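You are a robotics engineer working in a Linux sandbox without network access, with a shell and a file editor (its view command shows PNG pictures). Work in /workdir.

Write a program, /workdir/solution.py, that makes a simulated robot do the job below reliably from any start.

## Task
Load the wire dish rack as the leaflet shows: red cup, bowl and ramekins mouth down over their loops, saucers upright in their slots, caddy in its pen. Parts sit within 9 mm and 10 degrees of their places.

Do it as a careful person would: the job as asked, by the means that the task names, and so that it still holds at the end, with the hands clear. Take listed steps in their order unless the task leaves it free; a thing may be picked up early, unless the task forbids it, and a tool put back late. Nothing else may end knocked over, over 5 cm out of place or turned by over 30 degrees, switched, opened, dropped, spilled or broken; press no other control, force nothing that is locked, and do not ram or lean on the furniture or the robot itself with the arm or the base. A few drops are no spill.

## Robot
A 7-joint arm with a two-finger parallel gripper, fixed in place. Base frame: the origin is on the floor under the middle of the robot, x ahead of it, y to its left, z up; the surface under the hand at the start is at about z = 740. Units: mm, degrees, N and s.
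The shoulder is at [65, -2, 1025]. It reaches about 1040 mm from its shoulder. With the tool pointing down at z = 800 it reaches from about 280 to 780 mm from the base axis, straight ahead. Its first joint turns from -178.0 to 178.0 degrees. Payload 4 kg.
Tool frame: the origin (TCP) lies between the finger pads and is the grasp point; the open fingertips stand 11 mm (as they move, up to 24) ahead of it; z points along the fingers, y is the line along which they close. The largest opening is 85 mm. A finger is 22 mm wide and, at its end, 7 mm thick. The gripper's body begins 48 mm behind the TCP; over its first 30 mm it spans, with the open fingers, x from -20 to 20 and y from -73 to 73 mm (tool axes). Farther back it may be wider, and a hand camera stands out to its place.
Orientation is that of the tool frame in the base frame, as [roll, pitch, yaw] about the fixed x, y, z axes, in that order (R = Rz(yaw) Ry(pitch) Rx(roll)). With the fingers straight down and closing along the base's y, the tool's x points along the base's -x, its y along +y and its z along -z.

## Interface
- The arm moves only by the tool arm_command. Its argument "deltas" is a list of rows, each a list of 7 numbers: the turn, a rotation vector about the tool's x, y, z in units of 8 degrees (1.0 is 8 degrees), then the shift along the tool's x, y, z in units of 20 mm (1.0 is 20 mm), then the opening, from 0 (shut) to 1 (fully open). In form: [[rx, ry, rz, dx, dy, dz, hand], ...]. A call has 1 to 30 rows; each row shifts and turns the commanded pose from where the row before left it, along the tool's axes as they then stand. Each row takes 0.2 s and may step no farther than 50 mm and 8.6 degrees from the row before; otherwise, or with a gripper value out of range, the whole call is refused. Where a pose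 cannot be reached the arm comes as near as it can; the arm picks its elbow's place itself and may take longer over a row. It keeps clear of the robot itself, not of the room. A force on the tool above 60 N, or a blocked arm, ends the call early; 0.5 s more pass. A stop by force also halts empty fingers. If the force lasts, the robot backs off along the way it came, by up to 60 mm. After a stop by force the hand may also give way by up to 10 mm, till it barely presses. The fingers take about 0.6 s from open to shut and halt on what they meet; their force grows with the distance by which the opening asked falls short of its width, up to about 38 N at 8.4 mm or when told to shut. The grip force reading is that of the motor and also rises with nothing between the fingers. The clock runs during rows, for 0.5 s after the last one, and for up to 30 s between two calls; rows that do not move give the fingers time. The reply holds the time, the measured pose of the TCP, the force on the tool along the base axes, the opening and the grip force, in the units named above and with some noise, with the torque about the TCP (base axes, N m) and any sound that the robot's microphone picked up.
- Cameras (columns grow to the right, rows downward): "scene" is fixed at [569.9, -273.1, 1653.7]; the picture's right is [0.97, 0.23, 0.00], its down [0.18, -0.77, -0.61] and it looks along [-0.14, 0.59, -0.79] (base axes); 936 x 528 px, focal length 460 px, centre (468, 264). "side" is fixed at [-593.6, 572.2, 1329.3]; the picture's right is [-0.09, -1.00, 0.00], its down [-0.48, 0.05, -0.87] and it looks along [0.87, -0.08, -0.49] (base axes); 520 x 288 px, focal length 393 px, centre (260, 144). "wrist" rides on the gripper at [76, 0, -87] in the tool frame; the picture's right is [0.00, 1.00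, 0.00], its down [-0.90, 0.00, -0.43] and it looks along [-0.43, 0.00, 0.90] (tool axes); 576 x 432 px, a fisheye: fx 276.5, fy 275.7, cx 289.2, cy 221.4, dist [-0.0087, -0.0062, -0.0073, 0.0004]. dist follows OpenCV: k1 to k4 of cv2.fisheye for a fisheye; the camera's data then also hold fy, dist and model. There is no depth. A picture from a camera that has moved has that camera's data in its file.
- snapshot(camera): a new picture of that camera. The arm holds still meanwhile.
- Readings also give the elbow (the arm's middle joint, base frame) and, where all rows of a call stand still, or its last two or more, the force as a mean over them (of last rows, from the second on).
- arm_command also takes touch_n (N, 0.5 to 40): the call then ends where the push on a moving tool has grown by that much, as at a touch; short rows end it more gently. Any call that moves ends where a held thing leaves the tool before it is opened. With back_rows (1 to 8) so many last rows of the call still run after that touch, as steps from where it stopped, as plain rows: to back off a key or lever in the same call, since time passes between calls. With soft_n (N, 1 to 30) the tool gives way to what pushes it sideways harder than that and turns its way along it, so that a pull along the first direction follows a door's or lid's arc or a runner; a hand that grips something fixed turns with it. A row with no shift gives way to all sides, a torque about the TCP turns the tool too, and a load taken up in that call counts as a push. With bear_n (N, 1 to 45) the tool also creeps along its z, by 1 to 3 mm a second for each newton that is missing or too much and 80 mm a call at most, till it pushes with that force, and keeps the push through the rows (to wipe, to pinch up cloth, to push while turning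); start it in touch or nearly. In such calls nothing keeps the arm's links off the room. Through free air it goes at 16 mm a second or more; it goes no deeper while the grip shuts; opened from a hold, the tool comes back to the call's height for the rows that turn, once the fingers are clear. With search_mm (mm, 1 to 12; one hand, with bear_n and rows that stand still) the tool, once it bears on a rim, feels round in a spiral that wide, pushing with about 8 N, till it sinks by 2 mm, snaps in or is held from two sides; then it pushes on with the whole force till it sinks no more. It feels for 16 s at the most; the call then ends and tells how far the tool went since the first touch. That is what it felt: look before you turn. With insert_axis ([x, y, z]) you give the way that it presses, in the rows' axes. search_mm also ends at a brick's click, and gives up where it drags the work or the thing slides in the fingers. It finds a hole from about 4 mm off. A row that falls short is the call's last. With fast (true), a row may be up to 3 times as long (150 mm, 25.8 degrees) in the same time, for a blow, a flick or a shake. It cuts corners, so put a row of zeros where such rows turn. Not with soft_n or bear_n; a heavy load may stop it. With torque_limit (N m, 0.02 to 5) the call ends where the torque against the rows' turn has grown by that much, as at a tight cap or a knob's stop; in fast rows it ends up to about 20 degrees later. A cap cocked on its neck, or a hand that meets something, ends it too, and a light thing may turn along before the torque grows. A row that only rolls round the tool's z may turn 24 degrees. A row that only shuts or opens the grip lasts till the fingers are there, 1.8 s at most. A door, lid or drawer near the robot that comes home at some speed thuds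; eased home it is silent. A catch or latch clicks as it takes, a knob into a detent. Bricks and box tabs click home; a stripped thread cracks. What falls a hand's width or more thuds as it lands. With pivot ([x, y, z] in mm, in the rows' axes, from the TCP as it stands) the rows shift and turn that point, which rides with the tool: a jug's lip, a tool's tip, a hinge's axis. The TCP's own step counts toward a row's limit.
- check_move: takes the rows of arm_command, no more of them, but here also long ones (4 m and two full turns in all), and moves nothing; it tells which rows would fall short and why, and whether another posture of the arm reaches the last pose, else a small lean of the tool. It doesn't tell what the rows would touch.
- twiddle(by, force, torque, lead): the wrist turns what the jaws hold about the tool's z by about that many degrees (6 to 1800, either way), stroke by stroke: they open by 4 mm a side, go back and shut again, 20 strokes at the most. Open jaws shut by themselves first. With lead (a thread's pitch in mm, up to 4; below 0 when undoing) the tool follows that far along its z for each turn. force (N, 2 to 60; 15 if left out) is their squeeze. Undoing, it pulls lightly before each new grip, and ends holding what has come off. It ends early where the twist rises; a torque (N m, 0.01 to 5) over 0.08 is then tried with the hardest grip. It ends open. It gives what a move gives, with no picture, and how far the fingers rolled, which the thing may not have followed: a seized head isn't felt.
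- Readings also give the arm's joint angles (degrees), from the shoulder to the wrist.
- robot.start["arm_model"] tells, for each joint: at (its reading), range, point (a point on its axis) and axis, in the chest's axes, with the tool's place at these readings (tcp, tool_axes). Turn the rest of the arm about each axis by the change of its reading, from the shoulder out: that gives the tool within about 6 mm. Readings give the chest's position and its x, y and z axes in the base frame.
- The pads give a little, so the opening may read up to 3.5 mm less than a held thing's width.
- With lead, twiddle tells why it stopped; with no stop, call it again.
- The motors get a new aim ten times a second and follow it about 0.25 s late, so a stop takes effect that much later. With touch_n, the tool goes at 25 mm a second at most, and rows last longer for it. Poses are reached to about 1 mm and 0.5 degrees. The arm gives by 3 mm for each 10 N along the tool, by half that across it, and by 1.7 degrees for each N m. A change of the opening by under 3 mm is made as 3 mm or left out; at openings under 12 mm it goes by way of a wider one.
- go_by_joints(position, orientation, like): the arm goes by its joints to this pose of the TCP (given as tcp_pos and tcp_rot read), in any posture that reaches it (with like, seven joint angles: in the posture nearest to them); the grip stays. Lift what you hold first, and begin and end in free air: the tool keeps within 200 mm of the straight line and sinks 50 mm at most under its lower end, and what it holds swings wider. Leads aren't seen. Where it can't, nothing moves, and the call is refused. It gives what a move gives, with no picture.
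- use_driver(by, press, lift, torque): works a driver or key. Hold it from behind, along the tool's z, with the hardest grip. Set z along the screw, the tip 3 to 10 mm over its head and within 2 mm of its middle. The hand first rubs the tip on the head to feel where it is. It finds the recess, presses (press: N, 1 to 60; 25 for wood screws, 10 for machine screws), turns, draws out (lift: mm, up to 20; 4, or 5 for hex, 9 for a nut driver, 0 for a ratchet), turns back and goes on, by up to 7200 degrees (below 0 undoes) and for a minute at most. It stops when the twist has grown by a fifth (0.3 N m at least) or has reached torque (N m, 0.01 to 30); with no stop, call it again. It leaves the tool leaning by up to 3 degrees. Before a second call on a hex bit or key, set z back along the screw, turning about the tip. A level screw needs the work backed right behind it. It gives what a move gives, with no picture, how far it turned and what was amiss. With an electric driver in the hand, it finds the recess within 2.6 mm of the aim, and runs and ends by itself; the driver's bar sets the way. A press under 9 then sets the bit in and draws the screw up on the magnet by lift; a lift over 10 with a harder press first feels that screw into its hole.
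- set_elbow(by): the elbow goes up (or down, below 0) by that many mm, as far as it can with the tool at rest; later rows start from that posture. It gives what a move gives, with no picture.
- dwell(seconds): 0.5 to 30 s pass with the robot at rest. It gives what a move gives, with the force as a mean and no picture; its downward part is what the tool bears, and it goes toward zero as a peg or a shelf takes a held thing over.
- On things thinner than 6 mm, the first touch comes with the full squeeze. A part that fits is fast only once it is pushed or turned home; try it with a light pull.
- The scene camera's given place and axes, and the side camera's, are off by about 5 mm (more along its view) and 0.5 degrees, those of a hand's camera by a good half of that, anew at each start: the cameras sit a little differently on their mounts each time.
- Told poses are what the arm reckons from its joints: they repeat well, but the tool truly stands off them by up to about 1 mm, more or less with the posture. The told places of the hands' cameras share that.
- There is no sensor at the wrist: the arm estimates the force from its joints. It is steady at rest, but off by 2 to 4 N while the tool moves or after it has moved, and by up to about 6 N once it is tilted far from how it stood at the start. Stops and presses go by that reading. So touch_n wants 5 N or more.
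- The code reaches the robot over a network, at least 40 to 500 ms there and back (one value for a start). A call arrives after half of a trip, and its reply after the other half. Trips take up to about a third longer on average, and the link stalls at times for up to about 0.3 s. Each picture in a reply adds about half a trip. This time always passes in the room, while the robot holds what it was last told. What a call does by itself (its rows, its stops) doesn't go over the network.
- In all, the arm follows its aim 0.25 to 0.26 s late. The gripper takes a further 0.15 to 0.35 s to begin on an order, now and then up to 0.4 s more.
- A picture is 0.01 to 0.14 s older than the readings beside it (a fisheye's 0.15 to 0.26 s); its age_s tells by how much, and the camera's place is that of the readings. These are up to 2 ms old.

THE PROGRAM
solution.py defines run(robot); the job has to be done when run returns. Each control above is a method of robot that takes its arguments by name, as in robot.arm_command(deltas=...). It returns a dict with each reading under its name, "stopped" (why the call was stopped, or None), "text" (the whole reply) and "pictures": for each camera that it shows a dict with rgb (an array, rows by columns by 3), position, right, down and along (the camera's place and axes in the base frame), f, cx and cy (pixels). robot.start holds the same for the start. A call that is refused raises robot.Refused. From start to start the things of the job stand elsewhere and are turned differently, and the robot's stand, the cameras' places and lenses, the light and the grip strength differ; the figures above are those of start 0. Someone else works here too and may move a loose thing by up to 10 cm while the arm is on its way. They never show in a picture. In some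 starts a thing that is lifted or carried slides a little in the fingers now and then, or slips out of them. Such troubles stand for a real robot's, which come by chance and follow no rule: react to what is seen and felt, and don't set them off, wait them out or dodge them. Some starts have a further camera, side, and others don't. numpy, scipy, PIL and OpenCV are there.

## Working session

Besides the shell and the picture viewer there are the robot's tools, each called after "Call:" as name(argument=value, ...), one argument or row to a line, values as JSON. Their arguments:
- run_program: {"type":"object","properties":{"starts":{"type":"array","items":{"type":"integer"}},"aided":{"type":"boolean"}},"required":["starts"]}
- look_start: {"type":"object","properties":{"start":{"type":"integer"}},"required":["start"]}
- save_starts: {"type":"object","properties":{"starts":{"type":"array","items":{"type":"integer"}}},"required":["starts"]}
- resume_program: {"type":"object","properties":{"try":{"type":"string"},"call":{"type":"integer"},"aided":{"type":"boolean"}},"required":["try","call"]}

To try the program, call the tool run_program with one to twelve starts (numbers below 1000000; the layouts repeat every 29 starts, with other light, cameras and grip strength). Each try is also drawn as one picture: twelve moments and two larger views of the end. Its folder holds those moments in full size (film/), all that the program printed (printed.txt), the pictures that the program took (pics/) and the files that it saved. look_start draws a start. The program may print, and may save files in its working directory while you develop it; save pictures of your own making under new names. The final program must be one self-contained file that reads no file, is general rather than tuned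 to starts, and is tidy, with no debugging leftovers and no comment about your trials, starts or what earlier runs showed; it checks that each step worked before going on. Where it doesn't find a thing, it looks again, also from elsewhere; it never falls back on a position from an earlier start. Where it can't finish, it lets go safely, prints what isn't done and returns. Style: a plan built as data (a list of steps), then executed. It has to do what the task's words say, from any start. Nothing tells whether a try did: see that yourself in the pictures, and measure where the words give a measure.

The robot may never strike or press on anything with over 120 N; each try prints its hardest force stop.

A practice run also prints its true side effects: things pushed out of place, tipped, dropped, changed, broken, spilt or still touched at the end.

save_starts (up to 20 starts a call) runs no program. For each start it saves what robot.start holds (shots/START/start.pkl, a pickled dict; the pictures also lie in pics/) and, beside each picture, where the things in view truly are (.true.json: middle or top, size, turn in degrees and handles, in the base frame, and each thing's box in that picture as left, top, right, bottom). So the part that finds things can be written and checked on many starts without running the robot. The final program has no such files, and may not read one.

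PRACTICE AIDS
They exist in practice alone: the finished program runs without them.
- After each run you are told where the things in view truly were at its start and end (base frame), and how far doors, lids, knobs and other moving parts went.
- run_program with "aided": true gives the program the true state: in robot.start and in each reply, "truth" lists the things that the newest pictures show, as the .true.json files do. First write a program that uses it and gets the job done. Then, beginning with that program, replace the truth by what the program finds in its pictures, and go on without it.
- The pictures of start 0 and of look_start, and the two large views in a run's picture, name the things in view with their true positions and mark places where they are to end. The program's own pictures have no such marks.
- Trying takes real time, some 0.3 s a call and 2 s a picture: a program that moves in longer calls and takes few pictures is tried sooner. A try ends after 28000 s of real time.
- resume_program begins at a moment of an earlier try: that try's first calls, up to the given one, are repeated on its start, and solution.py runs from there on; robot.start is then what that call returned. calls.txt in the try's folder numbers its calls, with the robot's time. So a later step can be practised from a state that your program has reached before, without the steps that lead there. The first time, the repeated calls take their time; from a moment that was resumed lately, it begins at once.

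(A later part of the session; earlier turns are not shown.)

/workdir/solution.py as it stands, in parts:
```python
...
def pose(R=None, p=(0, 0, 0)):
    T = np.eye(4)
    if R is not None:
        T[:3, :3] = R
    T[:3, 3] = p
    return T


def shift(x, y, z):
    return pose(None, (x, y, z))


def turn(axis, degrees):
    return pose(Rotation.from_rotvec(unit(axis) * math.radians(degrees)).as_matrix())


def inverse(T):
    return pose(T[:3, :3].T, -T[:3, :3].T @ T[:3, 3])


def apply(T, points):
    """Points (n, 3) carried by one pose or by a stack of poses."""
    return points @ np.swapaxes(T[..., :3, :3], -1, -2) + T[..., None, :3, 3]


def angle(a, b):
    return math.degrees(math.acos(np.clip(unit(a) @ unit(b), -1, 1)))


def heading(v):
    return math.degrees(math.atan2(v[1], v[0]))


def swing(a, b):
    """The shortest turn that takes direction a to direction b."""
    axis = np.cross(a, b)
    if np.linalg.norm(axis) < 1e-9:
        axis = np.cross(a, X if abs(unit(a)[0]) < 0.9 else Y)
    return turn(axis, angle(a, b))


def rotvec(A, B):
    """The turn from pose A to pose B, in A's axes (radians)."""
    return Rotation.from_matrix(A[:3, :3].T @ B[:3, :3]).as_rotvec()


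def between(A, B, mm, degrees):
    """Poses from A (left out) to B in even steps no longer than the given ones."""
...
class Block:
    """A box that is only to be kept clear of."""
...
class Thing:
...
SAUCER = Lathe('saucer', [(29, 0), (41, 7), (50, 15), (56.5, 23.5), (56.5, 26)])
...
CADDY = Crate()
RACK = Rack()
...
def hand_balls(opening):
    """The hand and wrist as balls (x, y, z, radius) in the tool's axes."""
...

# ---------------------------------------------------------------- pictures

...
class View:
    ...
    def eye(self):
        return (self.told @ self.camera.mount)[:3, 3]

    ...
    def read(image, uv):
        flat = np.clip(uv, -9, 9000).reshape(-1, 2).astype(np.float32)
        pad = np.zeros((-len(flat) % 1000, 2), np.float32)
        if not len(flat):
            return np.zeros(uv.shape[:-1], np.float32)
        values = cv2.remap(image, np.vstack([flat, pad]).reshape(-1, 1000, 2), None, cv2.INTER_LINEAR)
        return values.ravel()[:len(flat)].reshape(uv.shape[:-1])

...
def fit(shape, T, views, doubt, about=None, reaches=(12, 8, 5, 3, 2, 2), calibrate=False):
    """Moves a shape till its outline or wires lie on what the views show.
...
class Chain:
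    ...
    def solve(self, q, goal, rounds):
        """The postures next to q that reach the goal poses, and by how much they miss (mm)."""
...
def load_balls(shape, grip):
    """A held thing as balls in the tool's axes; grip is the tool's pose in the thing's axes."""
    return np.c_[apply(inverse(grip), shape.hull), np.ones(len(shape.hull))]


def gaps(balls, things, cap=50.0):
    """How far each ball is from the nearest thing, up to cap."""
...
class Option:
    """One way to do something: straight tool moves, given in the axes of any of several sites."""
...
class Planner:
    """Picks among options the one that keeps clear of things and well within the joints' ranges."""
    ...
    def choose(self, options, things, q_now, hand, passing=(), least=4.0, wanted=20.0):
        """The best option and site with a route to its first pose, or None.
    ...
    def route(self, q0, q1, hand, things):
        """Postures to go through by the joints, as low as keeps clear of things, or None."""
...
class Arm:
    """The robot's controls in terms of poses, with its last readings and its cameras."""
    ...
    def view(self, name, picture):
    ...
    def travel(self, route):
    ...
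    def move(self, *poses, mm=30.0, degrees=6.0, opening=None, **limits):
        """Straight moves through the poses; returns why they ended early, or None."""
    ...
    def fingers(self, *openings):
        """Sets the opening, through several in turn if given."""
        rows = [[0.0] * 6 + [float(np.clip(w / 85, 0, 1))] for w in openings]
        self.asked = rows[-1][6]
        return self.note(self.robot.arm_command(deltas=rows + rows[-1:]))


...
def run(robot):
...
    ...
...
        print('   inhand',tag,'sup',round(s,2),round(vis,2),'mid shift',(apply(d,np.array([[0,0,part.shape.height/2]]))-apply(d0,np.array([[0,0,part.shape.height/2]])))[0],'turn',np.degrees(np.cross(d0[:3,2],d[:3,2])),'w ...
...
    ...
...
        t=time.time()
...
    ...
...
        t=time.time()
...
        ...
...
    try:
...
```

```bash
cd /workdir; cat > dev/ex3.py <<'E'

import pickle, time
np.set_printoptions(precision=1,suppress=True,linewidth=170)
def across(height, slant, back, side=1):
    s,c=math.sin(math.radians(slant)),math.cos(math.radians(slant))
    z=np.array([-s,0,-c]); x=side*np.array([-c,0,s])
    return pose(np.array([x,np.cross(z,x),z]).T,np.array([0,0,height])-back*z)
def pinch(r,h,slope,back,side=1,off=0):
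    s,c=math.sin(math.radians(slope)),math.cos(math.radians(slope))
    z=np.array([-c,0,-s]); x=side*Y
    return pose(np.array([x,np.cross(z,x),z]).T,np.array([r,0,h])-back*z+off*np.array([-s,0,c]))
def rest(shape,how):
    if how=='up': R=np.eye(4)
    elif how=='down': R=turn(Y,180)
    else:
        (r0,h0),(r1,h1)=shape.profile[1],shape.profile[-2]
        R=turn(Y,math.degrees(math.atan2(r1-r0,h1-h0))-90)
    P=apply(R,shape.hull)
    return shift(-(P[:,0].max()+P[:,0].min())/2,0,-P[:,2].min())@R
def raised(T,h): return shift(0,0,h)@T
def desc(T): return f'{T[:3,3]} axis {T[:3,2]*100}'
def run(robot):
    arm=Arm(robot); pl=Planner(arm.chain); log=[]
    kinds={'wire dish rack':RACK,'red cup':CUP,'red bowl':BOWL,'red ramekin':RAMEKIN,'red saucer':SAUCER,'spoon caddy':CADDY,'rack leaflet':Block((-210,-97,0),(210,97,265))}
    things=[Thing(kinds[t['name']],shift(*t['centre'][:2],740)@turn(Z,t['yaw'])) for t in robot.start['truth']]
    things.append(Thing(Block((600,400,740),(950,600,860)),np.eye(4)))
    def get(shape,k=0): return [t for t in things if t.shape is shape][k]
    def look(tag,shape=None,cam='wrist'):
        r=robot.snapshot(camera=cam); v=arm.view(cam,r['pictures'][cam])
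        log.append((tag,cam,r['pictures'][cam],arm.T,arm.opening))
        pickle.dump(log,open('log.pkl','wb'))
        if shape: print('   truth',tag,[(t['centre'],t['tilt']) for t in r['truth'] if t['name'].endswith(shape.name)])
        return v
    def st(tag,res=None): print(tag,res,'w',arm.opening,'F',arm.force,'q',np.degrees(arm.q),'p',arm.T[:3,3])
    def mv(tag,*poses,**kw):
        q=arm.q[None]; last=arm.T
        for g in poses:
            for T in between(last,g,25,10): q,_=arm.chain.solve(q,T,2)
            last=g
        st(tag,arm.move(*poses,**kw)); print('      q-pred',np.degrees(arm.q-q[0]),'err',(arm.T[:3,3]-last[:3,3]))
    def inhand(part,G,tag):
        v=look(tag,part.shape); T0=arm.T@inverse(G)
        T,s,vis=fit(part.shape,T0,[v],[8,3,8,.08,.3,.08],about=arm.T,reaches=(15,10,6,4,3,2,2))
        d=inverse(arm.T)@T; d0=inverse(G)
        print('   inhand',tag,'sup',round(s,2),round(vis,2),'mid shift',(apply(d,np.array([[0,0,part.shape.height/2]]))-apply(d0,np.array([[0,0,part.shape.height/2]])))[0],'turn',np.degrees(np.cross(d0[:3,2],d[:3,2])),'world',desc(T))
        return inverse(T)@arm.T
    def refit(part,tag,lying=False):
        v=look(tag,part.shape); T,s,vis=fit(part.shape,part.T,[v],[15,15,1,0,0,.3 if lying else 0])
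        print('   refit',tag,round(s,2),round(vis,2),T[:3,3]-part.T[:3,3],angle(T[:3,2],part.T[:3,2])); part.T=T
    spins=np.array([turn(Z,a) for a in range(0,360,10)])
    def pick(part,Gs,opening,sites=None):
        others=[t for t in things if t is not part]
        base=pose(None,part.T[:3,3]); loc=inverse(base)@part.T
        S=base@spins if sites is None else base[None]
        t=time.time()
        ch=pl.choose([Option([loc@G@shift(0,0,-80),loc@G,raised(loc@G,60)],opening,S,np.zeros(len(S)),tag=G) for G in Gs],others,arm.q,hand_balls(85),[part])
        print('plan pick',time.time()-t,ch.cost,len(ch.route)); G=ch.option.tag
        part.T=ch.site@loc
        arm.fingers(opening); arm.travel(ch.route); st('at pre'); print('      q-like',np.degrees(arm.q-ch.route[-1]))
        refit(part,'pre',sites is not None)
        mv('pre',part.T@G@shift(0,0,-30)); mv('in',part.T@G,touch_n=12)
        return shut(part)
    def shut(part):
        refit(part,'open',abs(part.T[2,2])<.7)
        st('shut',arm.fingers(0)); G=inverse(part.T)@arm.T
        G=inhand(part,G,'shut')
        mv('lift',raised(arm.T,60),mm=15)
        return inhand(part,G,'lift')
    gx,gy=np.meshgrid(np.arange(330,800,40),np.arange(-550,450,40))
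    def put(part,G,G0,how,opening,nxt,nopen,inplace=True):
        others=[t for t in things if t is not part]; O=rest(part.shape,how)
        P=np.c_[gx.ravel(),gy.ravel(),np.full(gx.size,740)]
        P=P[gaps(np.c_[P,np.zeros(len(P))]+[0,0,20,0],others,200)>part.shape.radius+55]
        S=np.array([shift(*p)@s for p in P for s in spins[::2]])
        c=np.linalg.norm(S[:,:2,3]-arm.T[:2,3],axis=1)/250
        A=O@G0; N=O@nxt
        path=[raised(A,40),A]+([N] if inplace else [A@shift(0,0,-60),N@shift(0,0,-80),N])+[raised(N,60)]
        t=time.time()
        ch=pl.choose([Option(path,max(opening,nopen),S,c,np.c_[apply(O,part.shape.hull),np.full(len(part.shape.hull),20)])],others,arm.q,np.vstack([hand_balls(arm.opening),load_balls(part.shape,G)]))
        print('plan put',time.time()-t,ch.cost,len(ch.route),ch.site[:3,3],heading(ch.site[:3,0]))
        arm.travel(ch.route); st('above'); print('      q-like',np.degrees(arm.q-ch.route[-1]))
        G=inhand(part,G,'above'); look('above',cam='scene')
        goal=ch.site@O; now=arm.T@inverse(G)
        T=swing(now[:3,2],goal[:3,2])@now; T[:3,3]=goal[:3,3]
        mv('near',raised(T@G,8),mm=15); mv('down',raised(T@G,-.5),mm=3,touch_n=8)
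        G=inhand(part,G,'down'); part.T=goal
        st('open',arm.fingers(arm.opening+6,opening))
        refit(part,'released',how=='side'); robot.dwell(seconds=2); refit(part,'later',how=='side')
        if not inplace:
            mv('back',arm.T@shift(0,0,-60)); robot.dwell(seconds=2); refit(part,'away',how=='side'); look('away',cam='scene')
            return pick(part,[nxt],nopen,sites=1 if how=='side' else None)
        mv('swing',part.T@nxt,opening=nopen); look('swung',cam='scene')
        return shut(part)
    def flip(part,As,op,B,C,op2,inplace=True):
        G=pick(part,As,op)
        G0=min(As,key=lambda A:np.linalg.norm(rotvec(A,G)))
        G=put(part,G,G0,'side',op,B,op2,inplace)
        G=put(part,G,B,'down',op2,C,op2)
        mv('set',raised(arm.T,-52),mm=15); mv('set',raised(arm.T,-8),mm=3,touch_n=8); part.T=arm.T@inverse(G)
        st('open',arm.fingers(op2)); mv('up',raised(arm.T,70))
    try:
        s=get(SAUCER,0); base=pose(None,s.T[:3,3])
        T=pose(turn(Y,-48)[:3,:3]@np.diag([1,-1,-1.]),(-35,0,62)); T=pose(across(0,48,0,-1)[:3,:3],(95,0,32))
        ch=pl.choose([Option([raised(T,60),T],85,base@spins,np.zeros(36))],things,arm.q,hand_balls(85))
        arm.travel(ch.route); mv('low',ch.site@T); look('saucer low'); mv('up',raised(arm.T,60))
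    except Exception as e: print('saucer look',repr(e))
    flip(get(RAMEKIN,0),[across(27,48,6)],76,across(16,138,6),across(6,180,0),76)
    flip(get(CUP),[across(124,45,3)],85,across(22,135,3),across(10,180,0),85)
    flip(get(BOWL),[pinch(61.5,88,62,0,s) for s in (1,-1)],28,across(12,128,8),across(-2,180,0),85,False)
E
cat src/*.py dev/ex3.py > solution.py; python3 -c "
import ast;ast.parse(open('solution.py').read())"
```

```text
(no output)
```

Call:
run_program(
  starts=[12],
  aided=true,
)

```text
start 12: the program crashed; ended at 92 s after 72 calls; force stops 0; side effects: red cup is still touched; picture: runs/005_start12/film.png
truly, at the start (base frame, mm): wire dish rack middle [452.0, -181.0, 782.0], turned -89.0 degrees; red cup middle [652.0, 106.0, 813.0], turned 81.0 degrees; red bowl middle [630.0, 280.0, 785.0], turned -162.0 degrees; red ramekin middle [425.0, 89.0, 761.0], turned -158.0 degrees; red saucer middle [367.0, -468.0, 753.0], turned 99.0 degrees; red ramekin middle [370.0, 221.0, 761.0], turned -165.0 degrees; red saucer middle [537.0, -498.0, 753.0], turned -2.0 degrees; spoon caddy middle [420.0, 329.0, 789.0], turned -162.0 degrees; rack leaflet middle [803.0, -204.0, 873.0], turned -91.0 degrees
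truly, at the end (base frame, mm): wire dish rack middle [452.0, -181.0, 782.0], turned -89.0 degrees; red cup middle [652.0, 106.0, 873.0], turned 81.0 degrees; red bowl middle [630.0, 280.0, 785.0], turned -162.0 degrees; red ramekin middle [490.0, 174.0, 761.0], turned 154.0 degrees; red saucer middle [367.0, -468.0, 753.0], turned 99.0 degrees; red ramekin middle [370.0, 221.0, 761.0], turned -165.0 degrees; red saucer middle [537.0, -498.0, 753.0], turned -2.0 degrees; spoon caddy middle [420.0, 329.0, 789.0], turned -162.0 degrees; rack leaflet middle [803.0, -204.0, 873.0], turned -91.0 degrees; milk jug middle [865.0, 380.0, 790.0], turned -80.0 degrees; sponge middle [705.0, 510.0, 756.0]
0.1 -0.   0.1  0.1 -0.1] err [0.2 0.6 0.6]
open None w 75.9 F [0.6 0.2 2.3] q [ 38.2  43.1  25.7 103.3 -27.5  39.8 -77.1] p [490.5 169.6 777.3]
up None w 75.9 F [ 0.2 -1.3  0.3] q [ 41.1  36.1  29.8 100.6 -22.7  49.3 -81.1] p [489.7 170.3 847. ]
      q-pred [ 0.  -0.  -0.2  0.1  0.1 -0.2 -0.2] err [-0.8  0.7 -0.3]
plan pick 0.033647775650024414 0.4047721777071549 2
at pre None w 85.1 F [-1.2 -0.1  1.2] q [  35.6   52.4   -1.6   64.    44.6   82.3 -119.7] p [631.3 160.7 923.1]
      q-like [-0.9  0.2 -1.6 -0.5  1.   0.9 -0.3]
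   truth pre [([652.0, 106.0, 813.0], 0)]
   refit pre 1.0 1.0 [-0.9  1.5  2.9] 0.00011459029153797541
pre None w 85.1 F [ 0.4 -0.2  3. ] q [  33.2   53.3   -0.6   69.    46.    75.4 -121.7] p [642.7 130.1 889.7]
      q-pred [ 0.3 -0.2  0.3  0.6 -0.1 -0.8 -0.1] err [-0.1  0.8 -0.5]
in None w 85.1 F [-1.3  1.6  2.8] q [  31.5   54.8    0.3   70.1   46.5   72.7 -122. ] p [650.2 108.8 869. ]
      q-pred [ 0.1  0.2  0.3 -0.2 -0.3  0.2  0.4] err [-0.2 -0.7 -0. ]
   truth open [([652.0, 106.0, 813.0], 0)]
   refit open 1.0 0.76 [ 0.3 -0.3  1.5] 0.00011459029153797541
shut None w 70.4 F [-1.6  1.7  2.5] q [  31.5   54.7    0.3   70.1   46.5   72.7 -122. ] p [650.2 109.3 869.4]
   truth shut [([652.0, 106.0, 813.0], 0)]
   inhand shut sup 0.98 0.73 mid shift [-1.4 -0.1 -2.5] turn [ 0.7 -2.8  0.7] world [650.4 113.6 745.4] axis [ 0.2 -5.2 99.9]
lift None w 70.4 F [-0.1  1.5 -0.6] q [  31.5   50.1    0.3   67.6   45.1   77.6 -116.7] p [650.  109.2 929.3]
      q-pred [ 0.2 -0.1  0.6  0.1 -0.5 -0.3  0.2] err [-0.2 -0.1 -0.1]
   truth lift [([652.0, 106.0, 873.0], 0)]
   inhand lift sup 0.98 0.73 mid shift [-0.5 -0.8 -0.1] turn [ 0.6 -0.2  0.7] world [651.7 115.  805. ] axis [-1.1 -6.2 99.8]
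Traceback (most recent call last):
  File "solution.py", line 824, in run
    flip(get(CUP),[across(124,45,3)],85,across(22,135,3),across(10,180,0),85)
    ~~~~^^^^^^^^^^^^^^^^^^^^^^^^^^^^^^^^^^^^^^^^^^^^^^^^^^^^^^^^^^^^^^^^^^^^^
  File "solution.py", line 813, in flip
    G=put(part,G,G0,'side',op,B,op2,inplace)
  File "solution.py", line 796, in put
    print('plan put',time.time()-t,ch.cost,len(ch.route),ch.site[:3,3],heading(ch.site[:3,0]))
                                   ^^^^^^^
AttributeError: 'NoneType' object has no attribute 'cost'
```

```bash
cd /workdir; ls; wc -l src/*.py dev/*.py; cat src/10_geometry.py src/20_shapes.py
```

```text
camlib.py
col.py
dev
devlib.py
fitprof.py
fitrack.py
mont.py
pics
runs
shots
solution.py
src
start0
summ.py
sweep.py
t_chain.py
t_fit.py
top.py
v
   81 src/10_geometry.py
  190 src/20_shapes.py
  169 src/30_view.py
   79 src/40_chain.py
  131 src/50_plan.py
   66 src/60_arm.py
   41 dev/base.py
   29 dev/ex1.py
   55 dev/ex2.py
  109 dev/ex3.py
  950 total
import math
from dataclasses import dataclass, field

import cv2
import numpy as np
from scipy.spatial.transform import Rotation

# ---------------------------------------------------------------- geometry

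X, Y, Z = np.eye(3)


def unit(v):
    v = np.asarray(v, float)
    return v / (np.linalg.norm(v, axis=-1, keepdims=True) + 1e-12)


def pose(R=None, p=(0, 0, 0)):
    T = np.eye(4)
    if R is not None:
        T[:3, :3] = R
    T[:3, 3] = p
    return T


def shift(x, y, z):
    return pose(None, (x, y, z))


def turn(axis, degrees):
    return pose(Rotation.from_rotvec(unit(axis) * math.radians(degrees)).as_matrix())


def inverse(T):
    return pose(T[:3, :3].T, -T[:3, :3].T @ T[:3, 3])


def apply(T, points):
    """Points (n, 3) carried by one pose or by a stack of poses."""
    return points @ np.swapaxes(T[..., :3, :3], -1, -2) + T[..., None, :3, 3]


def angle(a, b):
    return math.degrees(math.acos(np.clip(unit(a) @ unit(b), -1, 1)))


def heading(v):
    return math.degrees(math.atan2(v[1], v[0]))


def swing(a, b):
    """The shortest turn that takes direction a to direction b."""
    axis = np.cross(a, b)
    if np.linalg.norm(axis) < 1e-9:
        axis = np.cross(a, X if abs(unit(a)[0]) < 0.9 else Y)
    return turn(axis, angle(a, b))


def rotvec(A, B):
    """The turn from pose A to pose B, in A's axes (radians)."""
    return Rotation.from_matrix(A[:3, :3].T @ B[:3, :3]).as_rotvec()


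def between(A, B, mm, degrees):
    """Poses from A (left out) to B in even steps no longer than the given ones."""
    w, d = rotvec(A, B), B[:3, 3] - A[:3, 3]
    n = max(1, math.ceil(np.linalg.norm(d) / mm), math.ceil(math.degrees(np.linalg.norm(w)) / degrees))
    s = np.arange(1, n + 1)[:, None] / n
    out = np.tile(np.eye(4), (n, 1, 1))
    out[:, :3, :3] = A[:3, :3] @ Rotation.from_rotvec(s * w).as_matrix()
    out[:, :3, 3] = A[:3, 3] + s * d
    return out


def corners(lo, hi):
    return np.array([[x, y, z] for x in (lo[0], hi[0]) for y in (lo[1], hi[1]) for z in (lo[2], hi[2])], float)


def tool_pose(reading):
    return pose(Rotation.from_euler('xyz', reading['tcp_rot'], degrees=True).as_matrix(), reading['tcp_pos'])


# ---------------------------------------------------------------- shapes (mm)

TABLE_Z = 740.0
TABLE_HALF = np.array([600.0, 350.0])


class Lathe:
    """A round dish: the origin is the middle of its base, z points to its mouth."""

    colour = 'red'

    def __init__(self, name, profile):
        self.name = name
        self.profile = np.array(profile, float)
        self.radius, self.height = self.profile.max(0)
        outline = np.vstack([[0, 0], self.profile, [0, self.height]])
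        sides = np.diff(outline, axis=0)
        normals = unit(sides[:, ::-1] * [1, -1])
        wall, rings = [], []
        for k in range(1, len(sides)):
            count = round(np.linalg.norm(sides[k]) / 3) if k < len(sides) - 1 else 0
            wall += [[*(outline[k] + sides[k] * (i + 0.5) / count), *normals[k]] for i in range(count)]
            if sides[k - 1, 0] * sides[k, 1] > sides[k - 1, 1] * sides[k, 0]:
                steps = np.linspace(0, 2 * np.pi, int(outline[k, 0] * 2), endpoint=False)
                rings += [[*outline[k], *normals[k - 1], *normals[k], t] for t in steps]
        self.wall, self.rings = np.array(wall), np.array(rings)
        self.hull = self.ring_points(np.unique(np.r_[self.profile[:, 1], np.arange(0, self.height, 12)]), 24, 0)
        self.core = self.ring_points(np.linspace(3, self.height - 3, 5), 8, 4)

    def radius_at(self, h):
        return np.interp(h, self.profile[:, 1], self.profile[:, 0])

    def ring_points(self, heights, count, inset):
        t = np.linspace(0, 2 * np.pi, count, endpoint=False)
        return np.vstack([np.c_[r * np.cos(t), r * np.sin(t), np.full(count, h)]
                          for r, h in zip(self.radius_at(heights) - inset, heights)])

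    def distance(self, P):
        """About how far points (own axes) lie outside the filled dish; below 0 inside."""
        across = (np.hypot(P[..., 0], P[..., 1]) - self.radius_at(P[..., 2])) * 0.9
        along = np.maximum(-P[..., 2], P[..., 2] - self.height)
        return np.hypot(np.maximum(across, 0), np.maximum(along, 0)) + np.minimum(np.maximum(across, along), 0)

    def contour(self, eye):
        """Points of the outline as seen from the eye, and their outward normals (own axes)."""
        def spin(r, h, t):
            return np.c_[r * np.cos(t), r * np.sin(t), h]

        r, h, nr, nh = self.wall.T
        c = (r - nh * (eye[2] - h) / nr) / (math.hypot(*eye[:2]) + 1e-9)
        r, h, nr, nh = np.tile(self.wall[abs(c) < 1], (2, 1)).T
        t = np.arccos(c[abs(c) < 1])
        t = math.atan2(eye[1], eye[0]) + np.r_[t, -t]
        P, N = spin(r, h, t), spin(nr, nh, t)
        r, h, ar, ah, br, bh, t = self.rings.T
        Q, A, B = spin(r, h, t), spin(ar, ah, t), spin(br, bh, t)
        a, b = ((eye - Q) * A).sum(1), ((eye - Q) * B).sum(1)
        P = np.vstack([P, Q[a * b < 0]])
        N = np.vstack([N, unit(A * abs(b)[:, None] + B * abs(a)[:, None])[a * b < 0]])
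        rays = (P + N)[:, None] + unit(P - eye)[:, None] * np.linspace(-130, 130, 53)[:, None]
        clear = self.distance(rays).min(1) > -0.5
        return P[clear], N[clear]


class Crate:
    """The caddy: a tapered box, long along y, with a tab across its middle."""

    name, colour = 'caddy', 'grey'
    foot, top, rim, height, tab = np.array([24.0, 43.5]), np.array([28.0, 50.0]), 72.0, 98.0, 25.0
    radius = 57.0

    def __init__(self):
        signs = np.array([[1, 1], [-1, 1], [-1, -1], [1, -1]])
        low, high = np.c_[signs * self.foot, np.zeros(4)], np.c_[signs * self.top, np.full(4, self.rim)]
        sides = [unit(np.cross(low[(k + 1) % 4] - low[k], high[k] - low[k])) for k in range(4)]
        edges = []
        for k in range(4):
            n = (k + 1) % 4
            for a, b, normals in ((low[k], low[n], (-Z, sides[k])), (high[k], high[n], (Z, sides[k])),
                                  (low[k], high[k], (sides[k - 1], sides[k]))):
                line = np.linspace(a, b, int(np.linalg.norm(b - a) / 2.5))[2:-2]
                edges += [[*p, *normals[0], *normals[1]] for p in line]
        self.edges = np.array(edges)
        self.hull = np.vstack([low, high, self.edges[::4, :3], corners((-self.tab, -2, 90), (self.tab, 2, self.height))])
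        self.core = np.array([[x, y, z] for x in (-20, 20) for y in (-42, -14, 14, 42) for z in (6, 36, 66)], float)

    def distance(self, P):
        return np.minimum(box_distance(P, (-28, -50, 0), (28, 50, self.rim)),
                          box_distance(P, (-self.tab, -2, 0), (self.tab, 2, self.height)))

    def contour(self, eye):
        P, A, B = self.edges[:, :3], self.edges[:, 3:6], self.edges[:, 6:]
        a, b = ((eye - P) * A).sum(1), ((eye - P) * B).sum(1)
        return P[a * b < 0], unit(A * abs(b)[:, None] + B * abs(a)[:, None])[a * b < 0]


def box_distance(P, lo, hi):
    d = np.maximum(np.subtract(lo, P), P - np.asarray(hi))
    return np.linalg.norm(np.maximum(d, 0), axis=-1) + np.minimum(d.max(-1), 0)


class Rack:
    """The rack: x runs from the cup's end to the caddy's, y toward the slots, z up from the table."""

    name, colour = 'rack', 'wire'
    floor = 12.0
    dividers = (-32.0, 1.6, 33.1, 66.8)
    loops = ((-103, -48, 46, 37.5, 25.5), (-125, 73, 82, 19, 15.5), (25, -75, 33.5, 15.3, 12), (115, -75, 33.5, 15.3, 12))
    blocks = [((-183, -128, 0), (183, 128, 12)),
              ((-183, -128, 0), (183, -122, 45)), ((-183, 122, 0), (183, 128, 45)),
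              ((-183, -128, 0), (-177, 128, 45)), ((177, -128, 0), (183, 128, 45)),
              ((-34, -13, 0), (69, 117, 82)), ((99, -4, 0), (167, 108, 38))]
    blocks += [((x - r, y - r, 0), (x + r, y + r, z + 2)) for x, y, z, r, _ in loops]

    def __init__(self):
        wires = [((14 * k, -110, 10), (14 * k, 110, 10), 1.8, 0) for k in range(-12, 13)]
        wires += [((-170, y, 6.5), (170, y, 6.5), 1.8, 0) for y in (-69, -23, 23, 69)]
        for s in (-1, 1):
            wires += [((-168, 125 * s, 42), (168, 125 * s, 42), 3, 1), ((180 * s, -112, 42), (180 * s, 112, 42), 3, 1)]
        wires += [((x, 0, 80), (x, 104, 80), 2, 2) for x in self.dividers]
        wires += [((x, 8, 35.5), (x, 98, 35.5), 2, 2) for x in (101.3, 164.6)]
        wires += [((108, y, 35.5), (158, y, 35.5), 2, 2) for y in (-1.7, 106)]
        for x, y, z, _, r in self.loops:
            wires += [((x - r + 3, y - s * (r - 3), z), (x + r - 3, y + s * (r - 3), z), 2, 2) for s in (-1, 1)]
        rows = []
        for a, b, radius, group in wires:
            count = int(math.dist(a, b) / (4 if group else 12))
            rows += [[*p, *unit(np.subtract(b, a)), radius, group] for p in np.linspace(a, b, count)]
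        rows = np.array(rows)
        self.points, self.tangents, self.radii = rows[:, :3], rows[:, 3:6], rows[:, 6]
        self.frame, self.fittings = rows[:, 7] == 1, rows[:, 7] == 2
        self.hull = np.vstack([corners((-183, -128, 0), (183, 128, 45)), self.points[self.fittings][::6]])

    def distance(self, P):
        return np.min([box_distance(P, lo, hi) for lo, hi in self.blocks], axis=0)

    def contour(self, eye):
        return self.points, unit(np.cross(self.tangents, self.points - eye))


class Block:
    """A box that is only to be kept clear of."""

    name = 'block'

    def __init__(self, lo, hi):
        self.lo, self.hi, self.hull = lo, hi, corners(lo, hi)

    def distance(self, P):
        return box_distance(P, self.lo, self.hi)


@dataclass(eq=False)
class Thing:
    shape: object
    T: np.ndarray


SAUCER = Lathe('saucer', [(29, 0), (41, 7), (50, 15), (56.5, 23.5), (56.5, 26)])
CUP = Lathe('cup', [(27, 0), (30.5, 3), (31.8, 12), (33, 50), (35.2, 141), (35.6, 146)])
BOWL = Lathe('bowl', [(26, 0), (29.3, 3), (30.3, 12), (33.2, 22), (36.8, 33), (56.5, 75), (62.9, 86), (63.2, 89)])
RAMEKIN = Lathe('ramekin', [(22.5, 0), (25.7, 3), (27.8, 33), (28.9, 38), (28.5, 42)])
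CADDY = Crate()
RACK = Rack()


def finger_lead(opening):
    """How much farther the fingertips stand out at this opening than when fully open."""
    return math.sqrt(57.15 ** 2 - (opening / 2 - 4.9) ** 2) - 43.0


def hand_balls(opening):
    """The hand and wrist as balls (x, y, z, radius) in the tool's axes."""
    y, z, shut = opening / 2, finger_lead(opening), 1 - opening / 85
    finger = [(x, y + 3.5, z + k, 3.5) for x in (-7.5, 0, 7.5) for k in (7.5, -1, -10, -20)]
    finger += [(x, y + k, z + 10, 1) for x in (-9.5, 9.5) for k in (1, 6)]
    finger += [(0, y + 7, z + k, 7.5) for k in (-1, -10, -20)]
    finger += [(x, y + k, z - 34, 9) for x in (-6, 6) for k in (8, 22)]
    finger += [(x, *p, 8) for x in (-12, 12) for p in np.linspace((y + 8, z - 35), (13, -76), 4)[:3]]
    knuckle = (63 - 10 * shut ** 2, -85 + 21 * shut)
    finger += [(x, *p, 9.5) for x in (-5, 5) for p in np.linspace((y + 23, z - 38), knuckle, 4)[1:]]
    finger = np.array(finger)
    body = [(0, k, -64, 17) for k in (-11, 11)] + [(0, k, -80, 20) for k in (-22, 0, 22)]
    body += [(26 * math.cos(t), 26 * math.sin(t), -110, 12) for t in np.arange(8) * math.pi / 4]
    body += [(77, 0, -98, 19), (48, 0, -113, 8)] + [(x, k, -150, 14) for x in (48, 63) for k in (-33, -11, 11, 33)]
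    body += [(-41, k, h, 13) for k in (-6, 6) for h in (-91, -107)]
    body += [(0, 0, h, 39) for h in (-135, -165, -200, -235)] + [(0, 0, h, 52) for h in (-275, -310)]
    return np.vstack([finger, finger * [1, -1, 1, 1], body])
```

```bash
cd /workdir; cat src/30_view.py src/40_chain.py
```

```text
# ---------------------------------------------------------------- pictures

class Camera:
    """What is learnt about one camera: how it really sits on its mount, and its colours."""

    def __init__(self, on_hand):
        self.on_hand = on_hand
        self.mount = np.eye(4)
        self.doubt = np.array([3, 3, 3, 0.006, 0.006, 0.006] if on_hand else [5, 5, 10, 0.01, 0.01, 0.01])
        self.tones = np.array([[-0.43, -1.0], [-0.1, -0.15]])

    def learn_tones(self, rgb):
        """Follows the tints of wood and of grey things (logs of g/r and b/r)."""
        p = rgb[::3, ::3].reshape(-1, 3)
        p = np.log(p[(p.sum(1) > 130) & (p.max(1) < 245)] + 1)
        tint, tones = p[:, 1:] - p[:, :1], self.tones.copy()
        for reach in (0.45, 0.3, 0.2, 0.15):
            far = np.linalg.norm((tint - tones[:, None]) * np.array([[[1.6, 0.7]], [[1.3, 1.0]]]), axis=2)
            near = [(far[k] < reach) & (far[k] < far[1 - k]) for k in (0, 1)]
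            if min(n.sum() for n in near) < 600:
                return
            tones = np.array([np.median(tint[n], axis=0) for n in near])
        self.tones = tones


class View:
    """One picture with its camera's geometry and the colour maps that the fits use."""

    def __init__(self, picture, camera, robot_balls):
        self.camera = camera
        axes = np.array([picture['right'], picture['down'], picture['along']], float).T
        self.told = pose(Rotation.from_matrix(axes).as_matrix(), picture['position'])
        self.focal = np.array([picture['f'], picture.get('fy', picture['f'])])
        self.bend = picture['dist'] if picture.get('model') == 'fisheye' else None
        self.centre = np.array([picture['cx'], picture['cy']]) - 0.5
        self.raw = np.asarray(picture['rgb'])
        rgb = cv2.GaussianBlur(self.raw[..., :3].astype(np.float32), (0, 0), 0.7)
        camera.learn_tones(rgb)
        wood, grey = np.exp(np.c_[[0, 0], camera.tones]).astype(np.float32)
        r, g, b = (rgb / grey).transpose(2, 0, 1)
        wood = wood / grey
        k = (wood[1] - wood[2]) / (1 - wood[2])
        self.rose = k * r + (1 - k) * b - g
        self.red = np.where(r > b, self.rose / (r + 10), 0).astype(np.float32)
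        self.wood = np.where(self.red < 0.06, (g - b) / (r + 10) / (wood[1] - wood[2]), 0).astype(np.float32)
        self.blue = np.ascontiguousarray(b)
        self.level = float(np.median(r[self.wood > 0.6])) if (self.wood > 0.6).any() else 110.0
        self.open = np.ones(r.shape, np.float32)
        if self.bend is not None:
            v, u = np.indices(r.shape)
            self.open[np.hypot(u - self.centre[0], v - self.centre[1]) > r.shape[1] * 0.485] = 0
        self.cover(self.open, robot_balls)

    @property
    def eye(self):
        return (self.told @ self.camera.mount)[:3, 3]

    def project(self, P):
        T = self.told @ self.camera.mount
        d = (P - T[:3, 3]) @ T[:3, :3]
        if self.bend is None:
            return self.centre + self.focal * d[..., :2] / np.maximum(d[..., 2:], 1e-3)
        r = np.hypot(d[..., :1], d[..., 1:2]) + 1e-9
        t = np.minimum(np.arctan2(r, d[..., 2:]), 1.4)
        k, t2 = self.bend, t * t
        return self.centre + self.focal * d[..., :2] / r * t * (1 + t2 * (k[0] + t2 * (k[1] + t2 * (k[2] + t2 * k[3]))))

    def cover(self, mask, balls):
        """Clears the mask where these balls show."""
        far = np.linalg.norm(balls[:, :3] - self.eye, axis=1)
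        for uv, radius, d in zip(self.project(balls[:, :3]), balls[:, 3], far):
            if d > 2.5 * radius and abs(uv).max() < 3000:
                cv2.circle(mask, (round(uv[0]), round(uv[1])), round(self.focal[0] * radius / d + 3), 0, -1)

    def shadow(self, mask, shape, T, grow=2):
        """Clears the mask where a thing shows."""
        uv = np.clip(self.project(apply(T, shape.hull)), -3000, 3000).round().astype(np.int32)
        hull = cv2.convexHull(uv)
        cv2.fillConvexPoly(mask, hull, 0)
        cv2.polylines(mask, [hull], True, 0, 2 * grow)

    @staticmethod
    def read(image, uv):
        flat = np.clip(uv, -9, 9000).reshape(-1, 2).astype(np.float32)
        pad = np.zeros((-len(flat) % 1000, 2), np.float32)
        if not len(flat):
            return np.zeros(uv.shape[:-1], np.float32)
        values = cv2.remap(image, np.vstack([flat, pad]).reshape(-1, 1000, 2), None, cv2.INTER_LINEAR)
        return values.ravel()[:len(flat)].reshape(uv.shape[:-1])

    def offsets(self, shape, P, N, reach):
        """Along each normal, how far the edge or wire is seen from its point; which were found, which could be."""
        uv = self.project(P)
        way = self.project(P + N) - uv
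        scale = np.linalg.norm(way, axis=1) + 1e-9
        span = max(2.0, min(40.0, round(reach * float(np.median(scale)))))
        steps = np.arange(-span, span + 0.1, 0.5)

        def along(image, extra):
            t = steps + np.reshape(extra, (-1, 1))
            return self.read(image, uv[:, None] + (way / scale[:, None])[:, None] * t[..., None])

        if shape.colour == 'wire':
            w = shape.radii * scale
            left, right = along(self.blue, -w - 1.5), along(self.blue, w + 1.5)
            score = (along(self.blue, -w / 2) + along(self.blue, w / 2)) / 2 - (np.maximum(left, right) + (left + right) / 2) / 2
            good = score > 0.1 * self.level
        elif shape.colour == 'red':
            score = along(self.rose, -1.2) - along(self.rose, 1.2)
            inner, outer = along(self.red, -2.5), along(self.red, 2.5)
            good = (inner > 0.07) & (outer < 0.075) & (inner - outer > 0.05)
        else:
            inner, outer = along(self.wood, -2.5), along(self.wood, 2.5)
            score = along(self.wood, 1.2) - along(self.wood, -1.2)
            good = (inner < 0.3) & (outer - inner > 0.3) & (along(self.red, -2.5) < 0.06)
        free = along(self.open, 2) > 0.99
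        score = np.where(good & free, np.maximum(score, 1e-6), 0)
        k = np.clip((score * (1 - 0.5 * (steps / span) ** 2)).argmax(1), 1, len(steps) - 2)
        rows = np.arange(len(k))
        for _ in range(2):
            k = np.clip(k + np.argmax([score[rows, k - 1], score[rows, k], score[rows, k + 1]], axis=0) - 1, 1, len(steps) - 2)
        a, b, c = score[rows, k - 1], score[rows, k], score[rows, k + 1]
        found = (b > 0) & (b >= a) & (b >= c)
        fine = np.where((a > 0) & (c > 0), (c - a) / (2 * np.maximum(2 * b - a - c, 1e-6)), 0)
        return (steps[k] + 0.5 * np.clip(fine, -0.5, 0.5)) / scale, found, free[:, len(steps) // 2], scale


def nudge(T, twist, about):
    """T shifted and turned by a twist given in the axes of, and about, another pose."""
    return about @ pose(Rotation.from_rotvec(twist[3:]).as_matrix(), twist[:3]) @ inverse(about) @ T


def fit(shape, T, views, doubt, about=None, reaches=(12, 8, 5, 3, 2, 2), calibrate=False):
    """Moves a shape till its outline or wires lie on what the views show.

    doubt tells how far it may be off (mm and radians) along and about the axes of `about`.
    Returns the pose, the share of the visible outline that was found, and the visible share.
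    """
    if about is None:
        about = pose(None, T[:3, 3])
    cameras = list(dict.fromkeys(v.camera for v in views)) if calibrate else []
    stiff = 1 / np.maximum(np.concatenate([doubt] + [c.doubt for c in cameras]), 1e-6) ** 2
    start, state = T, np.zeros(len(stiff))
    mounts = [c.mount for c in cameras]
    for reach in reaches:
        H, g = np.diag(stiff), -stiff * state
        hits = seen = total = 0
        for view in views:
            P, N = shape.contour(apply(inverse(T), view.eye[None])[0])
            if not len(P):
                continue
            P, N = apply(T, P), N @ T[:3, :3].T
            off, found, free, scale = view.offsets(shape, P, N, reach)
            noise = 0.4 + 0.5 / scale
            hits, seen, total = hits + (found & free & (abs(off) < 2.2 * noise)).sum(), seen + free.sum(), total + len(P)
            J = np.zeros((len(P), len(state)))
            J[:, :6] = np.hstack([N @ about[:3, :3], np.cross(P - about[:3, 3] - about[:3, :3] @ state[:3], N) @ about[:3, :3]])
            if calibrate:
                k, R = 6 + 6 * cameras.index(view.camera), view.told[:3, :3]
                J[:, k:k + 6] = -np.hstack([N @ R, np.cross(P - view.eye, N) @ R])
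            w = found / noise ** 2 / (1 + (off / np.maximum(noise, reach / 3)) ** 2) ** 2 * min(1, 60 / len(P))
            H, g = H + J.T @ (J * w[:, None]), g + J.T @ (w * off)
        state = state + np.linalg.solve(H, g)
        T = nudge(start, state[:6], about)
        for k, camera in enumerate(cameras):
            camera.mount = mounts[k] @ nudge(np.eye(4), state[6 + 6 * k:12 + 6 * k], np.eye(4))
    return T, hits / max(seen, 1), seen / max(total, 1)


# ---------------------------------------------------------------- the arm's kinematics

class Chain:
    """Forward and inverse kinematics, for stacks of postures (radians)."""

    def __init__(self, start):
        model = start['arm_model']
        chest = pose(np.array(start['chest axes']).T, start['chest position'])
        self.at = np.radians(model['at'])
        self.low, self.high = np.radians(model['range']).T
        self.axes = unit(np.array(model['axis']) @ chest[:3, :3].T)
        self.points = apply(chest, np.array(model['point'], float))
        self.tool = tool_pose(start)
        self.skew = np.cross(self.axes[:, None, :], -np.eye(3))
        self.hub = np.array([*self.points[0, :2], self.points[1, 2]])

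    def forward(self, q):
        """The tool's poses, and each joint's axis and point."""
        n = len(q)
        R, p = np.tile(np.eye(3), (n, 1, 1)), np.zeros((n, 3))
        axes, points = np.empty((n, 7, 3)), np.empty((n, 7, 3))
        sin, cos = np.sin(q - self.at)[..., None, None], np.cos(q - self.at)[..., None, None]
        for j, K in enumerate(self.skew):
            axes[:, j], points[:, j] = R @ self.axes[j], R @ self.points[j] + p
            R = R @ (np.eye(3) + sin[:, j] * K + (1 - cos[:, j]) * (K @ K))
            p = points[:, j] - R @ self.points[j]
        T = np.tile(np.eye(4), (n, 1, 1))
        T[:, :3, :3], T[:, :3, 3] = R @ self.tool[:3, :3], R @ self.tool[:3, 3] + p
        return T, axes, points

    def solve(self, q, goal, rounds):
        """The postures next to q that reach the goal poses, and by how much they miss (mm)."""
        for k in range(rounds + 1):
            T, axes, points = self.forward(q)
            w = Rotation.from_matrix(goal[..., :3, :3] @ np.swapaxes(T[:, :3, :3], 1, 2)).as_rotvec()
            error = np.hstack([(goal[..., :3, 3] - T[:, :3, 3]) / 300, w])
            if k == rounds:
                return q, np.linalg.norm(error, axis=1) * 300
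            J = np.concatenate([np.cross(axes, T[:, None, :3, 3] - points) / 300, axes], axis=2)
            step = (J @ np.linalg.solve(np.swapaxes(J, 1, 2) @ J + 4e-4 * np.eye(6), error[..., None]))[..., 0]
            q = q + step / np.maximum(1, abs(step).max(1, keepdims=True) / 0.5)

    def postures(self, T, swivel):
        """Postures for tool poses, with the elbow swung out of the upright plane by swivel (radians)."""
        upper, fore = np.linalg.norm(self.points[[3, 5]] - self.points[[1, 3]], axis=1)
        wrist = self.wrist(T) - self.hub
        d = np.linalg.norm(wrist, axis=1, keepdims=True)
        u = wrist / d
        v = unit(Z - u * u[:, 2:])
        cos = np.clip((upper ** 2 + d ** 2 - fore ** 2) / (2 * upper * d), -1, 1)
        arm = cos * u + np.sqrt(1 - cos ** 2) * (np.cos(swivel)[:, None] * v + np.sin(swivel)[:, None] * np.cross(u, v))
        q = np.zeros((len(T), 7))
        q[:, 0], q[:, 1] = np.arctan2(arm[:, 1], arm[:, 0]), np.arccos(arm[:, 2])
        f = Rotation.from_euler('ZY', q[:, :2]).inv().apply(unit(wrist - upper * arm))
        q[:, 2], q[:, 3] = -np.arctan2(f[:, 1], f[:, 0]), np.arccos(np.clip(f[:, 2], -1, 1))
        R = (Rotation.from_euler('ZY', q[:, :2]) * Rotation.from_euler('ZY', q[:, 2:4] * [-1, 1])).inv().as_matrix()
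        R = R @ T[:, :3, :3] * [-1, -1, 1]
        q[:, 4], q[:, 5] = -np.arctan2(R[:, 1, 2], R[:, 0, 2]), np.arccos(np.clip(R[:, 2, 2], -1, 1))
        q[:, 6] = -np.arctan2(R[:, 2, 1], -R[:, 2, 0])
        return self.solve(q, T, 3)

    def wrist(self, T):
        return T[..., :3, 3] - T[..., :3, 2] * np.linalg.norm(self.tool[:3, 3] - self.points[5])

    def room(self, q):
        """Degrees left to the nearest joint limit; a straight elbow or wrist counts as one."""
        low, high = self.low.copy(), self.high.copy()
        low[[3, 5]] = np.radians([12, 0])
        return np.degrees(np.minimum(q - low, high - q).min(-1))

    @staticmethod
    def link_balls(points):
        """The upper arm's outer half and the forearm as balls."""
        s = np.linspace(0, 1, 6)[:, None]
        centres = np.concatenate([points[:, None, 1] + (0.5 + s / 2) * (points[:, None, 3] - points[:, None, 1]),
                                  points[:, None, 3] + s * (points[:, None, 5] - points[:, None, 3])], axis=1)
        return np.concatenate([centres, np.full(centres.shape[:2] + (1,), 58.0)], axis=2)
```

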